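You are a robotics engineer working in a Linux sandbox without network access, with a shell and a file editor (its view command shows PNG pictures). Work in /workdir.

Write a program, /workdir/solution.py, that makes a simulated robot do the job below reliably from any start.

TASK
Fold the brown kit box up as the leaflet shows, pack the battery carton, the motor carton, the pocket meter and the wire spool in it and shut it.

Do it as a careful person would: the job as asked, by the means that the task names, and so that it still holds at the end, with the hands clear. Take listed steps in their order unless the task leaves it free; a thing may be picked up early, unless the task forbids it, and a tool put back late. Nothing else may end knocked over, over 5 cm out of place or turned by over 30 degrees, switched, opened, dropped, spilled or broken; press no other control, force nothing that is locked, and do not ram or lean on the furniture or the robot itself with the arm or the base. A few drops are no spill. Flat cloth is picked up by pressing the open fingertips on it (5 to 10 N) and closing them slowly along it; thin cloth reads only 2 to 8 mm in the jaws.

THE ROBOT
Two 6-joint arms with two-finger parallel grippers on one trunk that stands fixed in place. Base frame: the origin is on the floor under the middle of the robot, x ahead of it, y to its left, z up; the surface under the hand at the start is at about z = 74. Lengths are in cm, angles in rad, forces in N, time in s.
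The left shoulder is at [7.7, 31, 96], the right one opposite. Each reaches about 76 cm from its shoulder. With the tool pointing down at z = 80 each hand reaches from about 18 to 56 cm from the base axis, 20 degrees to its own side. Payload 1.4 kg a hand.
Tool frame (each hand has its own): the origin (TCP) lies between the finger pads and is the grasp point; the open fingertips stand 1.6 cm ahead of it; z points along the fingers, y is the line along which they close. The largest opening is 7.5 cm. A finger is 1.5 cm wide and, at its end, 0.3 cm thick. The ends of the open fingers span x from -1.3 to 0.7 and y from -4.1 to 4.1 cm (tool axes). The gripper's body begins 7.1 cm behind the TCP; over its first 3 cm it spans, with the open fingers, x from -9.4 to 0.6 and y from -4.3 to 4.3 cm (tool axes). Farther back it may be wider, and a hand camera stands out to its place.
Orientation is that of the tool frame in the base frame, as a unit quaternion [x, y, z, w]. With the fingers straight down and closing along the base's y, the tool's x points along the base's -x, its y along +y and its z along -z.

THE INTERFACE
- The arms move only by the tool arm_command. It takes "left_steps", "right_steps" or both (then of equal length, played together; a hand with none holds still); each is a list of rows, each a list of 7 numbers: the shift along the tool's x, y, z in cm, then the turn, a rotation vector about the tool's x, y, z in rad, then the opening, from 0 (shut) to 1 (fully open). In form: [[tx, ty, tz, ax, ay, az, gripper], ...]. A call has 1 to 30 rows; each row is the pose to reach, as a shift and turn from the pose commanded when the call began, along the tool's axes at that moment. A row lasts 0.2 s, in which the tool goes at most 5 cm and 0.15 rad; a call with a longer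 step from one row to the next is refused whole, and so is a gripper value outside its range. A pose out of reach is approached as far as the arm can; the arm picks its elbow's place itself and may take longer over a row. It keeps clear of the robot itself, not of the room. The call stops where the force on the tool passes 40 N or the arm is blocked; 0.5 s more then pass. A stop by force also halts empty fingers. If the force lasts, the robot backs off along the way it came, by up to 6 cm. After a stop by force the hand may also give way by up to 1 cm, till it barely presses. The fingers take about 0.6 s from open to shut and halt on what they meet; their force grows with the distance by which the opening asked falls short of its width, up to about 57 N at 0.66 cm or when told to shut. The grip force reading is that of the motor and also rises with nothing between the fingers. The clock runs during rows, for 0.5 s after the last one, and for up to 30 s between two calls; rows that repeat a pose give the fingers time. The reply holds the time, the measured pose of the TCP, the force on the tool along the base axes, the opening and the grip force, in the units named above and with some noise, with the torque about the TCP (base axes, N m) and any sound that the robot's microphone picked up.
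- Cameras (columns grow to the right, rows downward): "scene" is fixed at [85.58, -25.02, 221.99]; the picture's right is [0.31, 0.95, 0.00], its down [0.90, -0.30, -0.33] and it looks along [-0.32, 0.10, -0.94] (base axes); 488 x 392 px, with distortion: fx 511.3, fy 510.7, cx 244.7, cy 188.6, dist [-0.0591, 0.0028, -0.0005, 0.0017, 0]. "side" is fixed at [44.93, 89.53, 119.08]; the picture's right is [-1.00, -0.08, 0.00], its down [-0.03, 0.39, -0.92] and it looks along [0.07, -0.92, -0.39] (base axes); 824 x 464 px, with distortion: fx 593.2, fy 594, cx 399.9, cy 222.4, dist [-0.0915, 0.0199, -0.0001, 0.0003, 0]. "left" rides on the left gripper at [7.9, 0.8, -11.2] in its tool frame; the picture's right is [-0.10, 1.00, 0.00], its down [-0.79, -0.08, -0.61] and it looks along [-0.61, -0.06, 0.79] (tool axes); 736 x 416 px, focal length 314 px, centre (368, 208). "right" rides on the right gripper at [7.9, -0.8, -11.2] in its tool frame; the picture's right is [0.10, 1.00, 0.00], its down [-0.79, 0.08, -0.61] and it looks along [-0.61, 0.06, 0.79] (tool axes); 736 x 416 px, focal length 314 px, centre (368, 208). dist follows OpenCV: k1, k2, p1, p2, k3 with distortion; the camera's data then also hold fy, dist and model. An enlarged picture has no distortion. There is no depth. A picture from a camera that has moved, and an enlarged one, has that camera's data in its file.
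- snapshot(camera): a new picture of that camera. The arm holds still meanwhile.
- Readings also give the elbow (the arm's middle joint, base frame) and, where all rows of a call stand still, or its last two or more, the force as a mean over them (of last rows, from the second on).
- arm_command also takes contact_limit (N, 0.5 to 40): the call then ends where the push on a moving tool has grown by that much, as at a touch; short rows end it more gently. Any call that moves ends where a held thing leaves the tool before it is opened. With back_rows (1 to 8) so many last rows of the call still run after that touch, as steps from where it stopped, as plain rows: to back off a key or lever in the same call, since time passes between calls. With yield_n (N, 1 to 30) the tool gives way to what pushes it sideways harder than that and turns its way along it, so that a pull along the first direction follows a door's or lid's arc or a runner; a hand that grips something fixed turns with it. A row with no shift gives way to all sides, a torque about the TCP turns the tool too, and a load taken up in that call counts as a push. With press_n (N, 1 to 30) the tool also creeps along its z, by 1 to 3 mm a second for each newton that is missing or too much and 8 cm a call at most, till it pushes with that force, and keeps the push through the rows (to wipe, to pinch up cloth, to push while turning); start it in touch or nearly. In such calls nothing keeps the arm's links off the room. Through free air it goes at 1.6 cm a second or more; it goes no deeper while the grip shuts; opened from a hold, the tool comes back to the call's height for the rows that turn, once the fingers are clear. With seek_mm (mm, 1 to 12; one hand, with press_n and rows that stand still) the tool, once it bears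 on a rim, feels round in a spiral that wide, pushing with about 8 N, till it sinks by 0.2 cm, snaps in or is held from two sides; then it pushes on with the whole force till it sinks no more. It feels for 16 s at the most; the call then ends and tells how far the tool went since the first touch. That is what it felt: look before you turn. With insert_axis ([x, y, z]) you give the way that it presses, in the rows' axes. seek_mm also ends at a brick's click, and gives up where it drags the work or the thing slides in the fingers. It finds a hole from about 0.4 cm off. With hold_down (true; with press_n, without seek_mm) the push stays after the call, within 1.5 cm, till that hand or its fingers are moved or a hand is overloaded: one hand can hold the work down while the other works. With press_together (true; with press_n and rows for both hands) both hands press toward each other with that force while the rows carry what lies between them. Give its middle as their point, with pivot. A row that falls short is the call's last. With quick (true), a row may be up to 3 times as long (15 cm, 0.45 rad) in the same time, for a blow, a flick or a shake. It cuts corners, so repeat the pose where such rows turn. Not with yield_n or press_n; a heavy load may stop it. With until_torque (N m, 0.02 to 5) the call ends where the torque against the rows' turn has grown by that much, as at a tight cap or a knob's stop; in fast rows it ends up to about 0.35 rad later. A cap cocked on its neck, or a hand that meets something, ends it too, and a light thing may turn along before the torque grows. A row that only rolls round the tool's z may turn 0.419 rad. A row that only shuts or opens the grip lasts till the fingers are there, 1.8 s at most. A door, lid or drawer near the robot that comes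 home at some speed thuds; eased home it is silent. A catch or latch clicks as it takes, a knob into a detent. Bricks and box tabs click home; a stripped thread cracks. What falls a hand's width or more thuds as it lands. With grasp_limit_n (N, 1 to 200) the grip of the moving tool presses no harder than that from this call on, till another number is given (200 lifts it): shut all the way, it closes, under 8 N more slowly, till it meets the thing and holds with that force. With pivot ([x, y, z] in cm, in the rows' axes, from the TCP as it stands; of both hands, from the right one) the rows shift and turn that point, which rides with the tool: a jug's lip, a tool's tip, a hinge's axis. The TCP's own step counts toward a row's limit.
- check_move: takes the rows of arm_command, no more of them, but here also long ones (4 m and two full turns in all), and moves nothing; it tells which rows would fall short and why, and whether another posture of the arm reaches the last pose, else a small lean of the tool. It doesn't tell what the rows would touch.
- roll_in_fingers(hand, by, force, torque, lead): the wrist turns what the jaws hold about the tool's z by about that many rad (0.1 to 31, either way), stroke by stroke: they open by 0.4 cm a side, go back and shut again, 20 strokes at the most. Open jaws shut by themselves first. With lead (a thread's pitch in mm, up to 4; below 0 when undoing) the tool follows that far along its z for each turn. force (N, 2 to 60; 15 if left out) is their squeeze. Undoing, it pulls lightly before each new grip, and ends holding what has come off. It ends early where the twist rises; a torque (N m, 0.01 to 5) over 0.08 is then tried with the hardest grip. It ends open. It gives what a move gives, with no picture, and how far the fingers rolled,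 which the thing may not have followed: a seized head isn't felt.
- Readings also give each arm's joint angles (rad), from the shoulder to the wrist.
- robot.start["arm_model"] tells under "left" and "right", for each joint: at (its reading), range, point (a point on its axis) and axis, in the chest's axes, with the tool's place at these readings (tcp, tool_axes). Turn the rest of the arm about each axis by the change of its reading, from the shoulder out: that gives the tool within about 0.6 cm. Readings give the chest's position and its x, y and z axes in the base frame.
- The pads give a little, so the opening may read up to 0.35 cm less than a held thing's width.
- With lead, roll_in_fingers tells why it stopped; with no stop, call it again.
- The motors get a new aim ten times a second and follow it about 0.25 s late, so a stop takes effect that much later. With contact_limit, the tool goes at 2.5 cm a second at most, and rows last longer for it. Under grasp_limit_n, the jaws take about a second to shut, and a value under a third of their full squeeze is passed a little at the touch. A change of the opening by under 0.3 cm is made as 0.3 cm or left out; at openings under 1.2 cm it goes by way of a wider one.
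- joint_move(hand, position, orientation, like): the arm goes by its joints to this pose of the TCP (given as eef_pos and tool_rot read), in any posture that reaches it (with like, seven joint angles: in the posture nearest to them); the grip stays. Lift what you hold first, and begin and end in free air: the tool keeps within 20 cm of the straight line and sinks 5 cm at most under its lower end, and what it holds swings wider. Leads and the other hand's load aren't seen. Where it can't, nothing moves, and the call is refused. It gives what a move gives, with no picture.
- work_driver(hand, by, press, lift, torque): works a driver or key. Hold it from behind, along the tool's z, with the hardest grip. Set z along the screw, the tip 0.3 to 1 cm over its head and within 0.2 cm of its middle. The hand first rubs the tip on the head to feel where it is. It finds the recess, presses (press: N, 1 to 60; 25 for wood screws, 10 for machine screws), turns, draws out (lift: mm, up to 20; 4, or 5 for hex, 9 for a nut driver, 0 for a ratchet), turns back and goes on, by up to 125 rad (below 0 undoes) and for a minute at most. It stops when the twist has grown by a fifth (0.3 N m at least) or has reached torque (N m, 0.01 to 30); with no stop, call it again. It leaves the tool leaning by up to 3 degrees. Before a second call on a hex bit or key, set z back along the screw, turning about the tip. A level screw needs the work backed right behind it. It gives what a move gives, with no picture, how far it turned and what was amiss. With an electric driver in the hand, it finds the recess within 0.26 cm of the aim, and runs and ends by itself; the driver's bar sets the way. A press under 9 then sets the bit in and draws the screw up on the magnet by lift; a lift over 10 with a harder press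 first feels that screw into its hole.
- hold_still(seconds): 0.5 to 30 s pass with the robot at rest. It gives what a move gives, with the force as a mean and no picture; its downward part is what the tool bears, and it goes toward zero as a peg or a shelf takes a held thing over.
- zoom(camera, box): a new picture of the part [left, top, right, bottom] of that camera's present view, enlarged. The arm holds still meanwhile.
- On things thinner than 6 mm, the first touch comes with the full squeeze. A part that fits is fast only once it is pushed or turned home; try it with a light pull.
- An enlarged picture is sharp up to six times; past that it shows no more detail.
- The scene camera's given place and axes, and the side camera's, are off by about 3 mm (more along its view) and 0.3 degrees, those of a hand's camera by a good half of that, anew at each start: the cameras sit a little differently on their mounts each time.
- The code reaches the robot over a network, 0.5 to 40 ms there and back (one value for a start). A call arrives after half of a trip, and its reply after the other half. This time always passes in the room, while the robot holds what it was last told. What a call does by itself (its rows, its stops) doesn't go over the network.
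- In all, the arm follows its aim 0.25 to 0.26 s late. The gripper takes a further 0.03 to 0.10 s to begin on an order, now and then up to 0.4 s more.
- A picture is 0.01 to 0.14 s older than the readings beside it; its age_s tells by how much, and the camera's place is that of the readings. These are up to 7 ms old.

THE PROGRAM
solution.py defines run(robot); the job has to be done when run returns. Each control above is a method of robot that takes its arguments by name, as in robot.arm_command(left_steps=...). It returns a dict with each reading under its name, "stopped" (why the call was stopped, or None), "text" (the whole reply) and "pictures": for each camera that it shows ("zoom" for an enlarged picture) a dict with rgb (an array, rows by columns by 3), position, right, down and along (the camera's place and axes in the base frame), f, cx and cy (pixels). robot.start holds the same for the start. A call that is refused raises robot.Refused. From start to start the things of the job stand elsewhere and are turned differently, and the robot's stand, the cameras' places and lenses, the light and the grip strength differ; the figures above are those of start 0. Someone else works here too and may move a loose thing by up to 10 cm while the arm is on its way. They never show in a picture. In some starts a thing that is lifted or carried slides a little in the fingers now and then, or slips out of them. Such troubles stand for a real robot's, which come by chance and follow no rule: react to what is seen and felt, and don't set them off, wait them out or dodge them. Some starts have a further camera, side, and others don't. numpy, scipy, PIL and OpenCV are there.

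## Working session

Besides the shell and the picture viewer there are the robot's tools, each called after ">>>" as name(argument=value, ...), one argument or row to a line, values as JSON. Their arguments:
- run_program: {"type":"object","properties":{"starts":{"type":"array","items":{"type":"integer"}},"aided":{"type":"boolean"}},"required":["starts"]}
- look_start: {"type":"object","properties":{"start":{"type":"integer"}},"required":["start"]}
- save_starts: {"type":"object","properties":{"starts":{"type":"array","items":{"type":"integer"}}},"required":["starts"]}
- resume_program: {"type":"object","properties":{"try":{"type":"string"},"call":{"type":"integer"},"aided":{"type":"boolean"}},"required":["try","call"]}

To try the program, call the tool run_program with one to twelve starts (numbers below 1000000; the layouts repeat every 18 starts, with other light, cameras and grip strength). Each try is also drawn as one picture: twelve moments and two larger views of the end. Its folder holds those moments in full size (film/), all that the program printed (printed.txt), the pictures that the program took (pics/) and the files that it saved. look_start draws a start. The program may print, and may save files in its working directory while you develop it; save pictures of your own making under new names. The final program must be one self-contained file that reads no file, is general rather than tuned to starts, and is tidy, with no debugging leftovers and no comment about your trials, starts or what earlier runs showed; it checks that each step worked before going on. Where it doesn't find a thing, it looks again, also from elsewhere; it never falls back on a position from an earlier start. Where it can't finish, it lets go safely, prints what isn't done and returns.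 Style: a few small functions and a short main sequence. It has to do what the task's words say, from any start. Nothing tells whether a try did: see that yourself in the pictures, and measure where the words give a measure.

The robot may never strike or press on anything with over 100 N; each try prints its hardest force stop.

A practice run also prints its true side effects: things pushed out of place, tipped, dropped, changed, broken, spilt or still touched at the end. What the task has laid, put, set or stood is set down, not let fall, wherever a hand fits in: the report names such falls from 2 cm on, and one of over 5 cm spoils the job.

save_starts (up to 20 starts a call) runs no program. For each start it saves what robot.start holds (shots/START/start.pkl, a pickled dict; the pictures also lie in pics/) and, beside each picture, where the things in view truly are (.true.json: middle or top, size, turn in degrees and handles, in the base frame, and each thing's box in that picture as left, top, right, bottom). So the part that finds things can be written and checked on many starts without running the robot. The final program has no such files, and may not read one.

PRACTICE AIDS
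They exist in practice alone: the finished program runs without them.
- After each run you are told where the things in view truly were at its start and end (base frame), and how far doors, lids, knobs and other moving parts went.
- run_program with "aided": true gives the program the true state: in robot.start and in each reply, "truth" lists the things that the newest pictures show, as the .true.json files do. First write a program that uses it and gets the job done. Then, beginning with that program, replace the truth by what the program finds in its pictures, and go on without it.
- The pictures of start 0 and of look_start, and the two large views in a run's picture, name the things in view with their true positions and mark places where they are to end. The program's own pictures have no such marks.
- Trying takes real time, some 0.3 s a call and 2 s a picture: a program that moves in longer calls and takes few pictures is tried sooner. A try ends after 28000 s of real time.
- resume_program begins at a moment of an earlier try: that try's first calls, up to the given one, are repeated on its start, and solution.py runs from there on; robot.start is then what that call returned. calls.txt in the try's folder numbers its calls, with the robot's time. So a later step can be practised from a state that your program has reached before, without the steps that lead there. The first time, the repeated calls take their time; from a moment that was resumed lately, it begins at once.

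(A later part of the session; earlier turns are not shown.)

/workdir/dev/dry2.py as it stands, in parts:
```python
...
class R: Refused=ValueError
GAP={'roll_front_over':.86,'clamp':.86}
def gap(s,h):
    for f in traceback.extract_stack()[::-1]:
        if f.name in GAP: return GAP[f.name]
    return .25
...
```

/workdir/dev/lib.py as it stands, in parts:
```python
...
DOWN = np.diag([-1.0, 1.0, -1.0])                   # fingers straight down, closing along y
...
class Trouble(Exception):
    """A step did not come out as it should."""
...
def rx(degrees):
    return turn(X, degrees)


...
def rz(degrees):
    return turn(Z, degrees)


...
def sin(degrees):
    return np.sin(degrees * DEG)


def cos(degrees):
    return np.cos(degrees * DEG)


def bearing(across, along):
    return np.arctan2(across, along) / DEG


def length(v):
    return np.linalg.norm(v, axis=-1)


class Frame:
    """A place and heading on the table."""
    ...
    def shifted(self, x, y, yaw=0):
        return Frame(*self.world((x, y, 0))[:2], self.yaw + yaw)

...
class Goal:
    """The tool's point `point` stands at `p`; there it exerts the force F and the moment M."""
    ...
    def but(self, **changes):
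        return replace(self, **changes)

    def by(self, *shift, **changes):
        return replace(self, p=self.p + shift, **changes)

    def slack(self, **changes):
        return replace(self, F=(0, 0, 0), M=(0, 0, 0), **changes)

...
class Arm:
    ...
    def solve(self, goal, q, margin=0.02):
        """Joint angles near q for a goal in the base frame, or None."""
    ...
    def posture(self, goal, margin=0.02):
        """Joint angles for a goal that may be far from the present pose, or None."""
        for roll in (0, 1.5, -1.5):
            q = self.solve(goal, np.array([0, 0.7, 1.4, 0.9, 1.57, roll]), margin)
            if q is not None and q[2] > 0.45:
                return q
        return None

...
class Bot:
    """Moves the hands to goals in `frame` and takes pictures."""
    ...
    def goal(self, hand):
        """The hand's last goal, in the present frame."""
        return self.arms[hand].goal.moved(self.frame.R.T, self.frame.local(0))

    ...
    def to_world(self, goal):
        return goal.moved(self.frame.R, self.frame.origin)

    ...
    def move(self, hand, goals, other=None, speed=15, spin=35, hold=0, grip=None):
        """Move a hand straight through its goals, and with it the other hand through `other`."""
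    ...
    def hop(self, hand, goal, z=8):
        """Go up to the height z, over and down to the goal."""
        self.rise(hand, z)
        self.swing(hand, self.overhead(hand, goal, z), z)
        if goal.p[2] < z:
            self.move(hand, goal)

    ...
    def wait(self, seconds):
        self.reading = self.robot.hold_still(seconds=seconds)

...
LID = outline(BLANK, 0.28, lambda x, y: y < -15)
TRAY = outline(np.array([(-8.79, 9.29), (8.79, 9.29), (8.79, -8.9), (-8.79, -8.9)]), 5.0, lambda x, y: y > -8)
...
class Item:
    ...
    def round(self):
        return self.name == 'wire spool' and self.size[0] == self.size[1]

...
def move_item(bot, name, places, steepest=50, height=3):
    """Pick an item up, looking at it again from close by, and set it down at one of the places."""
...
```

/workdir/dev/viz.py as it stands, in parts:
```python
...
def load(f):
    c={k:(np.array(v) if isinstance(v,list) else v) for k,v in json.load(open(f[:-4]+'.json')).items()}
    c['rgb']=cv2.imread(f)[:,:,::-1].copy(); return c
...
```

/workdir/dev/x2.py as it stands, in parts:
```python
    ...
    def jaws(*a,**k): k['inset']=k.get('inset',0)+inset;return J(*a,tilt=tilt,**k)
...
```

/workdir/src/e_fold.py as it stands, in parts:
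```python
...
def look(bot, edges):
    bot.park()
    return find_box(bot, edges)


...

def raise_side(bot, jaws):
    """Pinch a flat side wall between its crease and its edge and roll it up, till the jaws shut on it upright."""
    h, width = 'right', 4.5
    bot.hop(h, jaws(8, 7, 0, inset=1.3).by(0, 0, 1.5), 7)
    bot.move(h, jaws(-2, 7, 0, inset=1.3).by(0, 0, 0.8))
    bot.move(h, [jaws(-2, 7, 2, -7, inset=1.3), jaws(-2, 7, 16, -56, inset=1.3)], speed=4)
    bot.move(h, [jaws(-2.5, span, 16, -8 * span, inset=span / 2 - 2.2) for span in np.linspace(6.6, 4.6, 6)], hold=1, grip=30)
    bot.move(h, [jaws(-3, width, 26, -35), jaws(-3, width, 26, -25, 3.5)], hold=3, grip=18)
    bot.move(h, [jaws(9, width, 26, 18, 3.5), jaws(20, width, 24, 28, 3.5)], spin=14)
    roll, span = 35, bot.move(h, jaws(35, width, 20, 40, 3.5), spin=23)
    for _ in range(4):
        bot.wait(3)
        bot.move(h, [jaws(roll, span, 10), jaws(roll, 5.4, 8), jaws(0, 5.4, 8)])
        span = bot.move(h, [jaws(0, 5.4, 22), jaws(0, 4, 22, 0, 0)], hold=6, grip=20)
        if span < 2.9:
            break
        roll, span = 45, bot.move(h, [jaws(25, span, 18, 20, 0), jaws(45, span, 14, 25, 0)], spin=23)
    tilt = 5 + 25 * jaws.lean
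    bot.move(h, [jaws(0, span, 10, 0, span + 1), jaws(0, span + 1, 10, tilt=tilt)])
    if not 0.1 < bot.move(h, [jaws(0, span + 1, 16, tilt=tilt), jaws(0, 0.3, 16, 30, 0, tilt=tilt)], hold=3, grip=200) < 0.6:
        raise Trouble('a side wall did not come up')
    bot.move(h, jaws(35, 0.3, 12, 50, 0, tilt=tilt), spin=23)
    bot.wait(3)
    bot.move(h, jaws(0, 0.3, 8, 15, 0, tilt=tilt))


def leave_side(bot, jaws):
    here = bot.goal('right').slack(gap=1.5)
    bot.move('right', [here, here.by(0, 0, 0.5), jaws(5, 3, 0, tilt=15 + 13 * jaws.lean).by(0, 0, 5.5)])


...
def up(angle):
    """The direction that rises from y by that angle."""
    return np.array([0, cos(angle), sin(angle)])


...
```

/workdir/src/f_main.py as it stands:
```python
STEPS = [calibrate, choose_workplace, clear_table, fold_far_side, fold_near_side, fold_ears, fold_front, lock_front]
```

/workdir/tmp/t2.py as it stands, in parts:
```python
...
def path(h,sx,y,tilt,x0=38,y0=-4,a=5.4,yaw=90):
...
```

```bash
cd /workdir; ls runs/080*/ | head -20; tail -22 runs/080*/log.txt | cut -c1-260
```

```text
calls.txt
film
film.png
log.txt
pics
printed.txt
rec.pkl
solution.py
#203 r b~59 BW=59 L=23 B-0.2,-0.1,-0.0 y-13 t0 |r -1.3,-12.7,11.05 e-0.3,0.3,0.5 F2,-1,0 |l 0.3,8.6,0.93 e0.3,-0.2,0.0 F4,-2,15
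#204 r b~86 BW=86 L=31 B-0.2,-0.1,-0.0 y-13 t0 |r -1.1,-7.1,9.46 e-0.1,0.0,-0.3 F1,-2,3 |l 0.2,8.6,0.93 e0.2,-0.2,0.0 F4,-1,15
#205 vee gap7.29 f0.1 r-2.4,-1.2,0.0 err 0.7  b~90 BW=91 B-0.2,-0.1,-0.0 y-13 t0 |r -1.0,-9.5,2.91 e-0.0,-0.2,-0.3 F0,-2,1
#207 roll gap2.38 f1.3 r2.7,-1.3,-0.6 err 2.2  b~103 LBE=96 L=35 B-0.8,0.2,2.3 y-14 t14 |l 0.1,9.5,2.54 e0.1,0.2,-1.2 F-7,1,1
#208 c 68 b~90 LBE=98 L=66 RBE=98 B-0.6,0.2,0.1 y-14 t0 |r -1.2,-9.3,2.85 e-0.2,-0.0,-0.3 F2,-2,1 |l 0.1,9.1,3.18 e0.1,-0.2,-0.5 F-1,2,-1
#211 horn 69 gap0.00 f41.4 r-0.5,0.3,-0.0 err 0.4  b~91  B-0.7,0.1,-0.0 y-14 t0 |l -0.0,12.9,7.96 e-0.0,-0.1,-0.3 F1,0,-2
#213 tuck 64 b~91 LBE=94 L=57 LF=123 RBE=96 B-0.6,1.2,-0.0 y-14 t0 |r -1.1,-8.4,3.52 e-0.1,0.9,0.3 F-0,-4,2 |l 0.1,6.0,8.34 e0.1,-1.2,0.0 F2,5,-0
#215 down 71[] b~91 L=65 LF=114 B-0.6,1.2,-0.0 y-14 t0 |r -1.1,-8.8,3.65 e-0.1,0.5,0.4 F-2,-7,10 |l 0.2,7.2,6.08 e0.2,-0.6,0.2 F-2,6,-0
#217 down 75[] b~91 L=68 LF=111 B-0.6,1.2,-0.0 y-14 t0 |r -1.2,-9.1,4.11 e-0.2,0.2,0.9 F-1,-8,16 |l 0.2,7.7,5.47 e0.2,-0.6,-0.2 F-0,6,-2
#219 off 94[] b~89 LBE=95 L=93 LF=88 B-0.6,1.1,-0.0 y-14 t0 |r -1.0,-9.5,2.34 e-0.0,-0.2,-0.9 F-0,-0,6
#220 press[] b~89 RBE=95 B-0.6,1.1,-0.0 y-14 t0 |l -0.2,7.3,4.18 e-0.2,0.3,-0.9 F-2,1,9
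#224 end b~87 BW=88 LBE=93 L=94 LF=86 RBE=93 B-0.6,1.0,-0.0 y-14 t0
```

View /workdir/runs/080_start17/film.png

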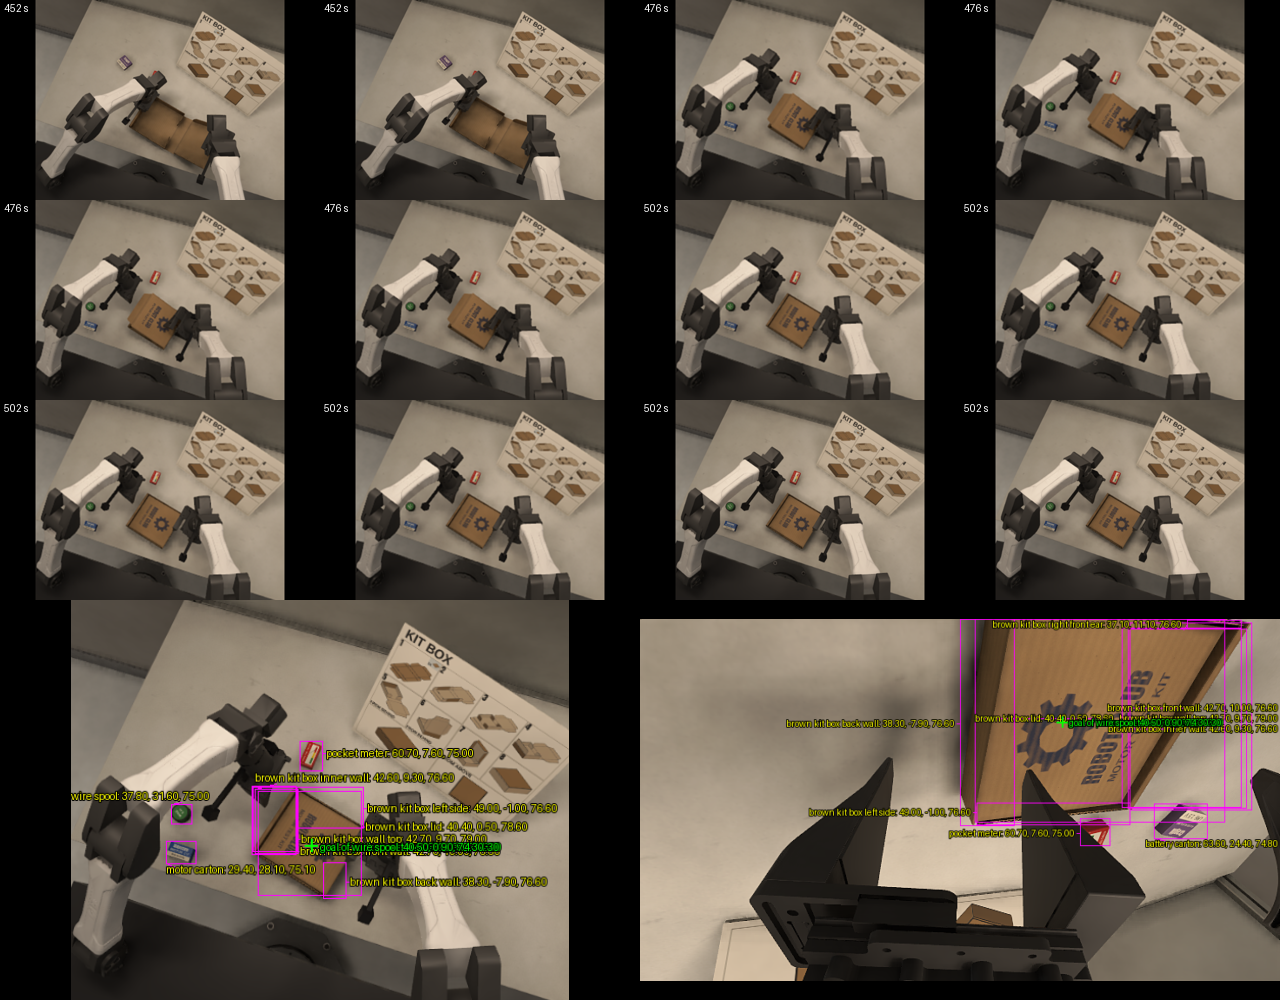

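```bash
cd /workdir; ls runs/080*/pics | tail -12; ls start0/pics
```

```text
267_zoom.json
267_zoom.png
269_zoom.json
269_zoom.png
271_zoom.json
271_zoom.png
273_zoom.json
273_zoom.png
277_zoom.json
277_zoom.png
281_zoom.json
281_zoom.png
000_left.json
000_left.png
000_right.json
000_right.png
000_scene.json
000_scene.png
000_side.json
000_side.png
```

```bash
cd /workdir; python3 - <<'E'
s=open('src/e_fold.py').read()
a=s.index("def raise_side(bot, jaws):"); b=s.index("def leave_side")
s=s[:a]+'''def pinch_side(bot, jaws, roll, grip):
    """Pinch a side wall that lies about flat between its crease and its edge, and roll it up."""
    h, width = 'right', 4.5
    bot.move(h, jaws(-2, 7, 0, inset=1.3).by(0, 0, 0.8))
    bot.move(h, [jaws(-2, 7, 2, -7, inset=1.3), jaws(-2, 7, 16, -56, inset=1.3)], speed=4)
    bot.move(h, [jaws(-2.5, span, 16, -8 * span, inset=span / 2 - 2.2) for span in np.linspace(6.6, 4.6, 6)], hold=1, grip=30)
    bot.move(h, [jaws(-2.5, width, 26, -35), jaws(-2.5, width, 26, -25, 3.5)], hold=3, grip=grip)
    span = bot.move(h, [jaws(9, width, 26, 18, 3.5), jaws(20, width, 24, 28, 3.5)], spin=14)
    if span > 4 and roll > 20:
        span = bot.move(h, jaws(roll, width, 20, 40, 3.5), spin=23)
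    if span > 4:
        bot.wait(3)
    bot.move(h, [jaws(roll, span, 10), jaws(roll, 5.4, 8), jaws(0, 5.4, 8)])
    return span > 4


def raise_side(bot, jaws):
    """Card springs back, so a side wall comes up stroke by stroke, till the jaws shut on it upright."""
    h = 'right'
    bot.hop(h, jaws(8, 7, 0, inset=1.3).by(0, 0, 1.5), 7)
    for roll, grips in ((20, (12, 15, 10)), (35, (17, 14))):
        if not any(pinch_side(bot, jaws, roll, grip) for grip in grips):
            raise Trouble('a side wall keeps slipping out of the jaws')
    for _ in range(4):
        span = bot.move(h, [jaws(0, 5.4, 22), jaws(0, 4, 22, 0, 0)], hold=6, grip=20)
        if span < 2.9:
            break
        span = bot.move(h, [jaws(25, span, 18, 20, 0), jaws(45, span, 14, 25, 0)], spin=23)
        bot.wait(3)
        bot.move(h, [jaws(45, span, 10), jaws(45, 5.4, 8), jaws(0, 5.4, 8)])
    tilt = 5 + 25 * jaws.lean
    bot.move(h, [jaws(0, span, 10, 0, span + 1), jaws(0, span + 1, 10, tilt=tilt)])
    if not 0.1 < bot.move(h, [jaws(0, span + 1, 16, tilt=tilt), jaws(0, 0.3, 16, 30, 0, tilt=tilt)], hold=3, grip=200) < 0.6:
        raise Trouble('a side wall did not come up')
    bot.move(h, jaws(35, 0.3, 12, 50, 0, tilt=tilt), spin=23)
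    bot.wait(3)
    bot.move(h, jaws(0, 0.3, 8, 15, 0, tilt=tilt))


'''+s[b:]
open('src/e_fold.py','w').write(s)
E
cat > src/f_lid.py <<'E'
# ---------------------------------------------------------------- the back wall and the lid

CLAMP = Goal((0, 8.8, 0.9), DOWN)
HELD = CLAMP.but(F=-10 * Z, M=100 * X)


def back(angle):
    """The direction that rises from -y by that angle."""
    return up(180 - angle)


def on_lid(wall, lid, way, off=0):
    """The point `way` along the lid and `off` outside it, for these angles of the back wall and of the lid on it."""
    return (0, -9.15, 0.14) + 4.8 * back(wall) + way * back(wall + lid) + off * back(wall + lid - 90)


def clamp(bot):
    """The left hand takes the tray by its doubled front wall."""
    bot.hop('left', CLAMP.but(gap=3.4), 6.5)
    if not 0.6 < bot.move('left', CLAMP, hold=3, grip=200) < 1.2:
        raise Trouble('the front wall is not in the jaws')


def unclamp(bot):
    bot.move('left', [CLAMP, CLAMP.but(gap=3), CLAMP.by(0, 0, 6, gap=3)])


def carry_tray(bot, x, y, yaw):
    """Set the clamped tray down at this offset from the workplace."""
    bot.move('left', CLAMP.by(0, 0, 0.4))
    bot.frame = bot.box = bot.workplace.shifted(x, y, yaw)
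    bot.move('left', [CLAMP.by(0, 0, 0.4), CLAMP, HELD], speed=10, spin=29, hold=1)
    if bot.gap('left') < 0.6:
        raise Trouble('the tray slipped out of the jaws')


def push_lid(bot, goals):
    """The right hand pushes from behind while the left one bears the tray down and holds against it."""
    bot.move('right', goals, HELD.but(F=-14 * Z - goals[-1].F[1] * Y, M=140 * X), speed=8)


def raise_lid(bot):
    """Lift the tray to get a finger under the lid's end, then push the back wall upright and the lid past it."""
    def behind(wall, lid, way, yaw, lean, share=1):
        return Goal(on_lid(wall, lid, way, 0.35) - min(3, wall / 6) * X, rz(yaw) @ rx(lean) @ DOWN,
                    F=share * 33 / (way + 4.3) * back(wall + lid + 90))
    look(bot, LID)
    clamp(bot)
    under = Goal((0, -33, 0.4), rz(-30) @ rx(58) @ DOWN)
    bot.hop('right', under.by(0, -5, 0.7))
    bot.move('left', CLAMP.by(0, 0, 3.5, R=rx(-4) @ DOWN), speed=5, hold=1)
    bot.move('right', under, speed=6)
    bot.move('left', [CLAMP, HELD], speed=5)
    for stage in ([(6, 5, 19, -30, 58), (11, 11, 18.5, -30, 58), (16, 21, 18, -30, 58)],
                  [(18, 28, 17, -30, 58), (20, 36, 15.5, -28, 60)], [(27, 32, 13, -24, 62), (36, 28, 10, -20, 62)],
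                  [(45, 25, 8, -15, 60), (55, 24, 6.5, -10, 58)], [(65, 23, 5.5, -10, 56), (75, 24, 5, -10, 54)],
                  [(85, 26, 4.6, -10, 52), (92, 33, 4.5, -10, 50), (92, 47, 4.5, -10, 45)]):
        push_lid(bot, [behind(*step) for step in stage])
    bot.wait(3)
    bot.move('right', [behind(75, 30, 5, -10, 54, 0.3), behind(55, 22, 7, -10, 58, 0), behind(40, 15, 14, -20, 62, 0),
                       behind(36, 15, 23, -30, 55, 0)], HELD, speed=12)


def find_lid(bot, wings):
    return 39, 17


def jaws_along(point, z, x, gap, moment, away):
    """The fingertips `away` short of a point, with these axes of the tool."""
    return Goal(point - away * z, np.array([x, np.cross(z, x), z]).T, gap, M=moment)


def fold_wing(bot, sx):
    """Take a wing of the lid from the lid's end and twist it in, far past square."""
    wall, lid = find_lid(bot, [side for side in (1, -1) if side <= sx])
    along, inward, first = back(wall + lid), back(wall + lid + 90), 0 if sx > 0 else 20

    def wing(angle, gap=0, moment=0, away=0):
        out = sx * cos(angle) * X + sin(angle) * inward
        return jaws_along(on_lid(wall, lid, 13.5) + sx * 8.23 * X + 2.5 * out, -cos(15) * along - sin(15) * out,
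                          sin(15) * along - cos(15) * out, gap, moment * np.cross(sx * X, inward), away)
    before = wing(first, 7, away=3.8)
    way_in = [before.by(*-5 * inward)] if sx > 0 else [wing(angle, 4, away=5.5).by(*inward) for angle in (80, 50)]
    bot.move('right', way_in + [before, wing(first, 7)])
    if not 0.1 < bot.move('right', [wing(first, 1.5), wing(first)], hold=3, grip=200) < 0.6:
        raise Trouble('a wing is not in the jaws')
    for angles in ((30, 45, 60, 75, 90), (105, 120, 135, 152)):
        bot.move('right', [wing(angle, 0, 35) for angle in angles])
    bot.wait(3)
    if bot.move('right', [wing(135, 0, 25), wing(115, 0, 10), wing(95)]) < 0.1:
        raise Trouble('a wing slipped out of the jaws')
    bot.move('right', wing(92, 2.5), hold=2)
    bot.move('right', wing(92, 2.5, away=5.5))


def fold_wings(bot):
    carry_tray(bot, 1, 9, -28)
    fold_wing(bot, 1)
    carry_tray(bot, 2, 8, -12)
    fold_wing(bot, -1)


def fold_flap(bot):
    """Twist the lid's flap just past square: it springs back far enough to wedge the lid shut later."""
    wall, lid = find_lid(bot, [])

    def flap(angle, gap=0, moment=0, away=0):
        sag = angle / 10 * (moment > 0)
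        out = back(wall + lid - 2 * sag + angle)
        return jaws_along(on_lid(wall - sag, lid - sag, 17.35) + 1.3 * out, sin(20) * X - cos(20) * out,
                          -cos(20) * X - sin(20) * out, gap, -moment * X, away)
    bot.move('right', [flap(0, 5, away=4.5), flap(0, 5)])
    if not 0.1 < bot.move('right', flap(0), hold=3, grip=200) < 0.6:
        raise Trouble('the flap is not in the jaws')
    for angles in ((10, 20, 30), (45, 60, 75), (90, 100)):
        bot.move('right', [flap(angle, 0, 35) for angle in angles])
    bot.wait(3)
    if bot.move('right', [flap(80, 0, 20), flap(55)]) < 0.1:
        raise Trouble('the flap slipped out of the jaws')
    bot.move('right', flap(50, 3), hold=2)
    bot.move('right', flap(50, 3, away=4.5))


# ---------------------------------------------------------------- packing and shutting

SLOTS = {'battery carton': (3.4, -3.2), 'motor carton': (-3.4, -3.4), 'pocket meter': (3.4, 3.4), 'wire spool': (-3.4, 3.4)}


def pack(bot):
    carry_tray(bot, 0, 14, 0)
    unclamp(bot)
    for name, slot in SLOTS.items():
        look(bot, TRAY)
        move_item(bot, name, [bot.box.shifted(*slot)], 20, 6.3)


def shut(bot):
    pass
E
git mv 2>/dev/null; mv src/f_main.py src/g_main.py
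echo "STEPS = [calibrate, choose_workplace, clear_table, fold_far_side, fold_near_side, fold_ears, fold_front, lock_front, raise_lid, fold_wings, fold_flap, pack, shut]" > src/g_main.py
./B final; sed -i "s/GAP={'roll_front_over':.86,'clamp':.86}/GAP={'roll_front_over':.86,'clamp':.86,'carry_tray':.86,'pinch_side':4.5}/" dev/dry2.py; python3 dev/dry2.py raise_lid fold_flap 35 37 39
```

```text
35.0 push_lid plate1.0; fold_wing plate-0.2
37.0 fold_wing plate1.0
39.0 fold_wing plate1.9
```

```bash
cd /workdir; python3 - <<'E'
s=open('src/f_lid.py').read()
s=s.replace('''    """Set the clamped tray down at this offset from the workplace."""
    bot.move('left', CLAMP.by(0, 0, 0.4))
    bot.frame = bot.box = bot.workplace.shifted(x, y, yaw)
    bot.move('left', [CLAMP.by(0, 0, 0.4), CLAMP, HELD], speed=10, spin=29, hold=1)
''','''    """Set the clamped tray down at another place."""
    held = bot.goal('left').slack()
    bot.move('left', held.by(0, 0, 0.4))
    bot.frame = bot.box = Frame(x, y, yaw)
    bot.move('left', [held.by(0, 0, 0.4), held, HELD.but(p=held.p)], speed=10, spin=29, hold=1)
''')
s=s.replace("carry_tray(bot, 1, 9, -28)","carry_tray(bot, 40, 1, -28)").replace("carry_tray(bot, 2, 8, -12)","carry_tray(bot, 41, 0, -12)").replace("carry_tray(bot, 0, 14, 0)","carry_tray(bot, 39, 5, 0)")
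s=s.replace('''def clamp(bot):
    """The left hand takes the tray by its doubled front wall."""
    bot.hop('left', CLAMP.but(gap=3.4), 6.5)
    if not 0.6 < bot.move('left', CLAMP, hold=3, grip=200) < 1.2:''','''def clamp(bot, higher=0):
    """The left hand takes the tray by its doubled front wall."""
    bot.hop('left', CLAMP.by(0, 0, higher, gap=3.4), 6.5)
    if not 0.6 < bot.move('left', CLAMP.by(0, 0, higher), hold=3, grip=200) < 1.2:''')
s=s.replace("bot.move('right', goals, HELD.but(F=-14 * Z - goals[-1].F[1] * Y, M=140 * X), speed=8)","bot.move('right', goals, bot.goal('left').but(F=-14 * Z - goals[-1].F[1] * Y, M=140 * X), speed=8)")
s=s.replace("for angles in ((10, 20, 30), (45, 60, 75), (90, 100)):","for angles in ((10, 20, 30), (45, 60, 75), (90, 105, 120)):")
s=s.replace("[flap(80, 0, 20), flap(55)]","[flap(100, 0, 20), flap(80, 0, 10), flap(65)]").replace("flap(50, 3","flap(60, 3")
s=s.replace("sag = angle / 10 * (moment > 0)","sag = min(angle / 10, 10) * (moment > 0)")
a=s.index("def shut(bot)")
s=s[:a]+'''def over_hinge(lid, press, brace):
    """The right hand's open jaws: one fingertip braces the upright back wall, the other presses on the lid."""
    gap, foot, start, along = 7.3, np.array([0, -9.29, 3.2]), on_lid(90, lid, 0, 0.2), back(90 + lid)
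    ahead = (start - foot) @ along
    span = start - foot + along * (np.sqrt(ahead ** 2 - length(start - foot) ** 2 + gap ** 2) - ahead)
    F = press * back(180 + lid)
    return Goal(foot - X, rx(bearing(span[2], span[1])) @ DOWN, gap, F + brace * Y, np.cross(span, F), (0.1, -gap / 2, 1.8))


def bring_lid_over(bot):
    """Push the back wall upright and the lid over the tray, which the left hand keeps from sliding away."""
    def behind(wall, lid, way, lean, gap=0, brace=0):
        return Goal(on_lid(wall, lid, way, 0.3) - X, rx(lean) @ DOWN, gap, 30 / (way + 4.4) * back(wall + lid + 90) + brace * Y,
                    brace * gap * sin(lean) * X, (0.1, gap / 2, 1.8))

    def stop(lean, gap, push):
        return Goal((0, 9.3, 3), rx(-lean) @ DOWN, gap, -push * Y, point=(0.1, gap / 2, 1.8))
    look(bot, TRAY)
    clamp(bot, 2.1)
    carry_tray(bot, 41, 0, -12)
    bot.hop('right', Goal((-2, -33, 11), rx(58) @ DOWN))
    push_lid(bot, [behind(24, 16, 15, 62).slack(), behind(30, 22, 13, 62), behind(38, 24, 10, 62), behind(47, 24, 8, 60),
                   behind(57, 24, 6.5, 58)])
    push_lid(bot, [behind(67, 23, 5.5, 58), behind(77, 23, 5.3, 60, 3), behind(86, 24, 5.2, 62, 6), behind(90, 26, 5.2, 64, 7.3, 3)])
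    bot.move('right', over_hinge(32, 2.5, 3), speed=3)
    bot.move('left', [stop(0, 0.9, 3), stop(0, 3.3, 4), stop(60, 3.3, 4)], speed=4)
    bot.move('right', [over_hinge(lid, 3, 3) for lid in (40, 48, 56, 62)], stop(60, 3.3, 5), speed=4, spin=17, hold=1)
    bot.move('left', [stop(60, 3.3, 0).by(0, 1, 0), stop(60, 2, 0).by(0, 5, 1.5)], over_hinge(62, 3, 1), speed=5)


def tuck_flap(bot):
    """A fingertip of the left hand bends the flap in and goes down with it till its edge is behind the front wall."""
    def on_flap(lid, flap, push, off=0.14):
        point = on_lid(90, lid, 17.35) + 2.3 * up(90 - lid - flap) + off * up(180 - lid - flap)
        return Goal(point, rx(-40) @ DOWN, 0, -push * up(10), point=(0.1, -0.3, 1.8))
    bot.move('right', over_hinge(71, 4, 1), spin=17, hold=1)
    bot.move('left', on_flap(71, 68, 0).by(0, 3, 0))
    bot.move('left', on_flap(71, 68, 1), speed=3)
    bot.move('left', [on_flap(71, 80, 4), on_flap(71, 95, 7)], over_hinge(71, 9, 2), speed=2, hold=1)
    bot.move('left', on_flap(72, 110, 9), over_hinge(72, 12, 3), speed=2, hold=1)
    bot.move('left', on_flap(79, 106, 9), over_hinge(79, 14, 3), speed=2, spin=10, hold=1)
    bot.move('left', [on_flap(79, 106, 0).by(0, 1, 0), on_flap(79, 106, 0).by(0, 4, 1)], over_hinge(82, 10, 1), speed=3)
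    bot.move('right', over_hinge(89, 12, 2), spin=10, hold=1)


def press_lid(bot):
    top = Goal((0, 8.2, 5.1), rx(-10) @ DOWN, 1.6)
    bot.hop('left', top.by(0, 0, 2), 8)
    bot.move('left', [top, top.but(F=-12 * Z)], speed=4, hold=3)
    bot.wait(5)
    bot.move('right', over_hinge(88, 0, 0).by(0, -6, 6), [top, top.by(0, 5, 6)])
    bot.wait(3)


def shut(bot):
    bring_lid_over(bot)
    tuck_flap(bot)
    press_lid(bot)
'''
open('src/f_lid.py','w').write(s)
E
./B final;  python3 dev/dry2.py raise_lid shut 37 39
```

```text
37.0 fold_flap the right hand cannot reach [ 35.6 -25.6  87.2] [('fold_flap', 1294), ('move', 264)]
37.0 fold_wing plate1.9
39.0 fold_flap the right hand cannot reach [ 35.6 -25.6  87.2] [('fold_flap', 1294), ('move', 264)]
39.0 fold_wing plate1.9
```

```bash
cd /workdir; cat > tmp/s.py <<'E'
import sys,pickle;sys.path.insert(0,'/workdir/dev')
from lib import *
class R: Refused=ValueError
r=R();r.start=pickle.load(open('/workdir/shots/17/start.pkl','rb'));bot=Bot(r);arm=bot.arms['right']
for fr in((41,0,-12),(41,0,0),(39,5,0),(41,3,8)):
  bot.frame=Frame(*fr)
  for tau in(20,35,50):
    o=[]
    for wall,lid in((33,15),(39,17),(47,20)):
        def flap(angle,away=0):
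            sag=min(angle/10,10);out=back(wall+lid-2*sag+angle)
            return jaws_along(on_lid(wall-sag,lid-sag,17.35)+1.3*out,sin(tau)*X-cos(tau)*out,-cos(tau)*X-sin(tau)*out,0,0*X,away)
        q=arm.posture(bot.to_world(flap(0,4.5)));top=None
        for a in range(0,160,5):
            if q is None: break
            q=arm.solve(bot.to_world(flap(a)),q,.06)
            if q is not None: top=a;ql=q
        o.append(top)
    print(fr,tau,o,ql.round(2))
print(arm.limits.T)
E
python3 tmp/s.py
```

```text
(41, 0, -12) 20 [125, 115, 90] [0.61 0.6  1.52 1.45 2.4  0.85]
(41, 0, -12) 35 [140, 125, 105] [0.72 0.63 1.7  1.37 2.67 0.91]
(41, 0, -12) 50 [145, 135, 120] [0.82 0.72 1.84 1.36 2.94 0.97]
(41, 0, 0) 20 [140, 125, 110] [0.62 0.82 1.4  1.48 2.69 0.75]
(41, 0, 0) 35 [145, 135, 125] [0.71 0.84 1.63 1.34 3.   0.75]
(41, 0, 0) 50 [145, 140, 130] [ 0.74  0.67  2.44 -1.29  3.01 -1.28]
(39, 5, 0) 20 [130, 115, 95] [0.71 0.71 1.38 1.43 2.49 0.72]
(39, 5, 0) 35 [145, 130, 115] [0.82 0.8  1.54 1.43 2.82 0.83]
(39, 5, 0) 50 [145, 135, 125] [0.89 0.62 1.99 0.62 3.05 0.19]
(41, 3, 8) 20 [140, 130, 115] [0.68 0.94 1.24 1.48 2.8  0.65]
(41, 3, 8) 35 [150, 140, 125] [ 0.73  0.69  1.85  0.41  3.03 -0.11]
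(41, 3, 8) 50 [140, 135, 130] [ 0.75  0.73  2.36 -1.39  2.88 -1.41]
[[-2.58309 -1.53589  0.03491 -1.53589  0.03491 -2.05949]
 [ 3.01942  2.05949  3.05433  1.53589  3.10669  2.05949]]
```

```bash
cd /workdir; python3 - <<'E'
s=open('src/f_lid.py').read()
s=s.replace("""    wall, lid = find_lid(bot, [])
""","""    carry_tray(bot, 41, 0, 0)
    wall, lid = find_lid(bot, [])
""")
s=s.replace("""sin(20) * X - cos(20) * out,
                          -cos(20) * X - sin(20) * out""","""sin(30) * X - cos(30) * out,
                          -cos(30) * X - sin(30) * out""")
s=s.replace("bot.move('right', [flap(0, 5, away=4.5), flap(0, 5)])","bot.move('right', [flap(0, 5, away=5).by(*3 * back(wall + lid + 90)), flap(0, 5, away=5), flap(0, 5)])")
open('src/f_lid.py','w').write(s)
E
./B final;  python3 dev/dry2.py raise_lid shut 39; ./B
```

```text
39.0 fold_wing plate1.9
```

>>> run_program(
  starts=[3,10,11],
  aided=true,
)

```text
start 3: the program ran to its end; ended at 201 s after 142 calls; force stops 1, the hardest at 40 N; side effects: none; picture: runs/089_start3/film.png
truly, at the start (base frame, cm): brown kit box middle [48.1, -15.3, 74.1], turned -175.0 degrees; battery carton middle [38.4, 19.2, 74.8], turned 78.0 degrees; brown kit box inside top [48.1, -15.5, 74.3], turned -175.0 degrees; motor carton middle [42.7, 9.0, 75.1], turned -166.0 degrees; pocket meter middle [55.1, 16.1, 75.0], turned 149.0 degrees; wire spool middle [55.1, 24.9, 75.0], turned -73.0 degrees; brown kit box right front ear middle [36.0, -4.6, 74.1], turned to -0.0 degrees (shut 90.0, open 0.0); brown kit box right side middle [37.0, -16.3, 74.1], turned to 0.0 degrees (shut 90.0, open 0.0); brown kit box front wall middle [47.0, -3.8, 74.1], turned to -0.0 degrees (shut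 90.0, open 0.0); brown kit box wall top middle [46.8, -1.1, 74.1], turned to -0.0 degrees (shut 90.0, open 0.0); brown kit box inner wall middle [46.5, 1.6, 74.1], turned to 0.0 degrees (shut 90.0, open 0.0); brown kit box right back ear middle [38.1, -27.8, 74.1], turned to 0.0 degrees (shut 90.0, open 0.0); brown kit box back wall middle [49.1, -26.8, 74.1], turned to -0.0 degrees (shut 90.0, open 0.0); brown kit box left front ear middle [58.0, -2.6, 74.1], turned to -0.0 degrees (shut 90.0, open 0.0); brown kit box left side middle [59.1, -14.3, 74.1], turned to 0.0 degrees (shut 90.0, open 0.0); brown kit box right lid wing middle [40.1, -39.1, 74.1], turned to 0.0 degrees (shut 90.0, open 0.0)
truly, at the end (base frame, cm): brown kit box middle [48.1, -15.3, 74.1], turned -175.0 degrees; battery carton middle [47.9, 29.5, 74.8], turned 179.0 degrees; brown kit box inside top [48.1, -15.5, 74.3], turned -175.0 degrees; motor carton middle [41.1, 29.7, 75.1], turned 179.0 degrees; pocket meter middle [55.1, 16.1, 75.0], turned 149.0 degrees; wire spool middle [55.1, 24.9, 75.0], turned -73.0 degrees; brown kit box inner wall middle [46.5, 1.6, 74.1], turned to 0.0 degrees (shut 90.0, open 0.0); brown kit box left front ear middle [58.0, -2.6, 74.1], turned to -0.0 degrees (shut 90.0, open 0.0); brown kit box wall top middle [46.8, -1.1, 74.1], turned to -0.0 degrees (shut 90.0, open 0.0); brown kit box right lid wing middle [40.1, -39.1, 74.1], turned to 0.0 degrees (shut 90.0, open 0.0); brown kit box front wall middle [47.0, -3.8, 74.1], turned to -0.0 degrees (shut 90.0, open 0.0); brown kit box lid flap middle [51.0, -48.4, 74.1], turned to 0.0 degrees (shut 90.0, open 0.0); brown kit box right back ear middle [38.1, -27.8, 74.1], turned to 0.0 degrees (shut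 90.0, open 0.0); brown kit box lid middle [50.1, -37.9, 74.1], turned to 0.0 degrees (shut 90.0, open 0.0); brown kit box right front ear middle [36.0, -4.6, 74.1], turned to -0.0 degrees (shut 90.0, open 0.0); brown kit box left side middle [59.1, -14.3, 74.1], turned to 0.0 degrees (shut 90.0, open 0.0)
truly, parts that move: brown kit box right front ear turns from 90 (shut) to 0 (open) degrees: -0 at the start, -0 to -0 on the way, -0 at the end; brown kit box right side turns from 90 (shut) to 0 (open) degrees: 0 at the start, 0 to 0 on the way, 0 at the end; brown kit box front wall turns from 90 (shut) to 0 (open) degrees: -0 at the start, -0 to -0 on the way, -0 at the end; brown kit box wall top turns from 90 (shut) to 0 (open) degrees: -0 at the start, -0 to -0 on the way, -0 at the end; brown kit box inner wall turns from 90 (shut) to 0 (open) degrees: 0 at the start, 0 to 0 on the way, 0 at the end; brown kit box right back ear turns from 90 (shut) to 0 (open) degrees: 0 at the start, 0 to 0 on the way, 0 at the end; brown kit box back wall turns from 90 (shut) to 0 (open) degrees: -0 at the start, -0 to -0 on the way, -0 at the end; brown kit box left front ear turns from 90 (shut) to 0 (open) degrees: -0 at the start, -0 to -0 on the way, -0 at the end

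start 10: the program ran to its end; ended at 253 s after 174 calls; force stops 0; side effects: none; picture: runs/089_start10/film.png
truly, at the start (base frame, cm): brown kit box middle [40.9, -27.3, 74.1], turned -150.0 degrees; battery carton middle [57.0, 2.2, 74.8], turned -44.0 degrees; brown kit box inside top [41.0, -27.4, 74.3], turned -150.0 degrees; motor carton middle [30.0, 5.4, 75.1], turned 64.0 degrees; pocket meter middle [39.5, 2.7, 75.0], turned -92.0 degrees; wire spool middle [48.7, 20.9, 75.0], turned 106.0 degrees; brown kit box wall top middle [33.8, -14.8, 74.1], turned to -0.0 degrees (shut 90.0, open 0.0); brown kit box inner wall middle [32.5, -12.5, 74.1], turned to 0.0 degrees (shut 90.0, open 0.0); brown kit box front wall middle [35.2, -17.2, 74.1], turned to -0.0 degrees (shut 90.0, open 0.0); brown kit box right front ear middle [25.5, -22.6, 74.1], turned to -0.0 degrees (shut 90.0, open 0.0); brown kit box right side middle [31.4, -32.8, 74.1], turned to 0.0 degrees (shut 90.0, open 0.0); brown kit box left front ear middle [44.7, -11.6, 74.1], turned to -0.0 degrees (shut 90.0, open 0.0); brown kit box left side middle [50.5, -21.7, 74.1], turned to 0.0 degrees (shut 90.0, open 0.0); brown kit box back wall middle [46.7, -37.3, 74.1], turned to -0.0 degrees (shut 90.0, open 0.0); brown kit box right back ear middle [37.1, -42.7, 74.1], turned to 0.0 degrees (shut 90.0, open 0.0); brown kit box left back ear middle [56.3, -31.7, 74.1], turned to 0.0 degrees (shut 90.0, open 0.0)
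truly, at the end (base frame, cm): brown kit box middle [40.9, -27.3, 74.1], turned -150.0 degrees; battery carton middle [54.5, 29.8, 74.8], turned 0.0 degrees; brown kit box inside top [41.0, -27.4, 74.3], turned -150.0 degrees; motor carton middle [48.1, 29.9, 75.1], turned 0.0 degrees; pocket meter middle [41.1, 30.0, 75.0], turned 0.0 degrees; wire spool middle [34.3, 29.8, 75.0], turned 122.0 degrees; brown kit box right back ear middle [37.1, -42.7, 74.1], turned to 0.0 degrees (shut 90.0, open 0.0); brown kit box right lid wing middle [43.7, -52.2, 74.1], turned to 0.0 degrees (shut 90.0, open 0.0); brown kit box right side middle [31.4, -32.8, 74.1], turned to 0.0 degrees (shut 90.0, open 0.0); brown kit box back wall middle [46.7, -37.3, 74.1], turned to -0.0 degrees (shut 90.0, open 0.0); brown kit box lid middle [52.2, -46.9, 74.1], turned to 0.0 degrees (shut 90.0, open 0.0); brown kit box right front ear middle [25.5, -22.6, 74.1], turned to -0.0 degrees (shut 90.0, open 0.0); brown kit box lid flap middle [57.5, -56.0, 74.1], turned to 0.0 degrees (shut 90.0, open 0.0); brown kit box front wall middle [35.2, -17.2, 74.1], turned to -0.0 degrees (shut 90.0, open 0.0); brown kit box left back ear middle [56.3, -31.7, 74.1], turned to 0.0 degrees (shut 90.0, open 0.0); brown kit box left lid wing middle [61.1, -42.1, 74.1], turned to 0.0 degrees (shut 90.0, open 0.0)
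truly, parts that move: brown kit box wall top turns from 90 (shut) to 0 (open) degrees: -0 at the start, -0 to -0 on the way, -0 at the end; brown kit box inner wall turns from 90 (shut) to 0 (open) degrees: 0 at the start, 0 to 0 on the way, 0 at the end; brown kit box front wall turns from 90 (shut) to 0 (open) degrees: -0 at the start, -0 to -0 on the way, -0 at the end; brown kit box right front ear turns from 90 (shut) to 0 (open) degrees: -0 at the start, -0 to -0 on the way, -0 at the end; brown kit box right side turns from 90 (shut) to 0 (open) degrees: 0 at the start, 0 to 0 on the way, 0 at the end; brown kit box left front ear turns from 90 (shut) to 0 (open) degrees: -0 at the start, -0 to -0 on the way, -0 at the end; brown kit box left side turns from 90 (shut) to 0 (open) degrees: 0 at the start, 0 to 0 on the way, 0 at the end; brown kit box back wall turns from 90 (shut) to 0 (open) degrees: -0 at the start, -0 to -0 on the way, -0 at the end

start 11: the program ran to its end; ended at 709 s after 394 calls; force stops 0; side effects: kit box front is still touched; kit box inner is still touched; kit box left dust is still touched; picture: runs/089_start11/film.png
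truly, at the start (base frame, cm): brown kit box middle [33.2, -18.1, 74.1], turned 168.0 degrees; battery carton middle [31.3, 26.1, 74.8], turned -29.0 degrees; brown kit box inside top [33.1, -18.3, 74.3], turned 168.0 degrees; motor carton middle [49.2, 16.4, 75.1], turned 85.0 degrees; pocket meter middle [23.2, 21.0, 75.0], turned -104.0 degrees; wire spool middle [42.1, 26.5, 75.0], turned -67.0 degrees; brown kit box right front ear middle [24.9, -4.2, 74.1], turned to -0.0 degrees (shut 90.0, open 0.0); brown kit box front wall middle [35.7, -6.8, 74.1], turned to -0.0 degrees (shut 90.0, open 0.0); brown kit box wall top middle [36.3, -4.1, 74.1], turned to -0.0 degrees (shut 90.0, open 0.0); brown kit box inner wall middle [36.9, -1.5, 74.1], turned to 0.0 degrees (shut 90.0, open 0.0); brown kit box right side middle [22.4, -15.7, 74.1], turned to 0.0 degrees (shut 90.0, open 0.0); brown kit box left front ear middle [46.5, -9.0, 74.1], turned to -0.0 degrees (shut 90.0, open 0.0); brown kit box right back ear middle [19.9, -27.0, 74.1], turned to 0.0 degrees (shut 90.0, open 0.0); brown kit box left side middle [44.0, -20.5, 74.1], turned to 0.0 degrees (shut 90.0, open 0.0); brown kit box back wall middle [30.7, -29.4, 74.1], turned to -0.0 degrees (shut 90.0, open 0.0); brown kit box left back ear middle [41.5, -31.7, 74.1], turned to 0.0 degrees (shut 90.0, open 0.0)
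truly, at the end (base frame, cm): brown kit box middle [40.1, 2.2, 74.1], turned 151.0 degrees; battery carton middle [34.1, 31.2, 74.8], turned -1.0 degrees; brown kit box inside top [40.0, 2.0, 74.3], turned 151.0 degrees; motor carton middle [54.9, 30.9, 75.1], turned 180.0 degrees; pocket meter middle [48.2, 30.9, 75.0], turned 180.0 degrees; wire spool middle [41.1, 30.8, 75.0], turned -44.0 degrees; brown kit box inner wall middle [44.2, 9.6, 76.6], turned to 89.8 degrees (shut 90.0, open 0.0); brown kit box front wall middle [44.5, 10.2, 76.6], turned to 90.5 degrees (shut 90.0, open 0.0); brown kit box wall top middle [44.3, 9.9, 78.9], turned to 90.9 degrees (shut 90.0, open 0.0); brown kit box left front ear middle [49.4, 7.1, 76.6], turned to 89.9 degrees (shut 90.0, open 0.0); brown kit box right front ear middle [39.4, 12.7, 76.5], turned to 89.9 degrees (shut 90.0, open 0.0); brown kit box left lid wing middle [40.5, -18.1, 82.4], turned to 1.2 degrees (shut 90.0, open 0.0); brown kit box lid flap middle [29.6, -16.9, 91.8], turned to 1.1 degrees (shut 90.0, open 0.0); brown kit box left side middle [47.7, -2.0, 76.6], turned to 89.4 degrees (shut 90.0, open 0.0); brown kit box right side middle [32.5, 6.3, 76.6], turned to 90.2 degrees (shut 90.0, open 0.0); brown kit box lid middle [31.7, -13.1, 82.1], turned to 65.7 degrees (shut 90.0, open 0.0)
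truly, parts that move: brown kit box right front ear turns from 90 (shut) to 0 (open) degrees: -0 at the start, -59.4 to 148.2 on the way, 89.9 at the end; brown kit box front wall turns from 90 (shut) to 0 (open) degrees: -0 at the start, -0 to 90.6 on the way, 90.5 at the end; brown kit box wall top turns from 90 (shut) to 0 (open) degrees: -0 at the start, -0.1 to 97.6 on the way, 90.9 at the end; brown kit box inner wall turns from 90 (shut) to 0 (open) degrees: 0 at the start, -0.1 to 108.3 on the way, 89.8 at the end; brown kit box right side turns from 90 (shut) to 0 (open) degrees: 0 at the start, 0 to 155.1 on the way, 90.2 at the end; brown kit box left front ear turns from 90 (shut) to 0 (open) degrees: -0 at the start, -0 to 149.9 on the way, 89.9 at the end; brown kit box right back ear turns from 90 (shut) to 0 (open) degrees: 0 at the start, -59.3 to 159.2 on the way, 90.3 at the end; brown kit box left side turns from 90 (shut) to 0 (open) degrees: 0 at the start, 0 to 121.2 on the way, 89.4 at the end
```

```bash
cd /workdir; ./V 089 "==|!!" 220 60
```

```text
--- 089_start10
== calibrate call 0 t=0
== choose_workplace call 105 t=0
== clear_table call 107 t=0
== FAIL clear_table Trouble('the battery carton could not be found')  [('clear_table', 916), ('find_items', 770)]
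== END BW=0 FW=0 IW=0 LBE=0 LFE=0 LLWg=0 LS=0 L=0 LF=0 RBE=0 RFE=0 RLWg=0 RS=0 WT=-0
--- 089_start11
== calibrate call 0 t=0
== choose_workplace call 105 t=0
== clear_table call 107 t=0
== fold_far_side call 165 t=0
== fold_near_side call 219 t=340
== fold_ears call 269 t=452
== fold_front call 325 t=584
== lock_front call 360 t=644
#368 !! ['heard: click, click'] None
== raise_lid call 371 t=664
== fold_wings call 390 t=701
== FAIL fold_wings Trouble('a wing is not in the jaws')  [('fold_wings', 1276), ('fold_wing', 1264)]
== END BW=10 FW=90 IW=90 LBE=90 LFE=90 LLWg=1 LS=89 L=66 LF=1 RBE=90 RFE=90 RLWg=0 RS=90 WT=91
--- 089_start3
== calibrate call 0 t=0
== choose_workplace call 105 t=0
== clear_table call 107 t=0
#142 !!  row 12 (left hand): the force on the tool passed its limit at 40 N (the readings are from after the stop)
== FAIL clear_table Trouble('stopped in row 12 (left hand): the force on the tool passed its limit at 40 N (the readings are from after the stop)
== END BW=0 FW=0 IW=0 LBE=0 LFE=0 LLWg=0 LS=0 L=0 LF=0 RBE=0 RFE=0 RLWg=0 RS=0 WT=-0
```

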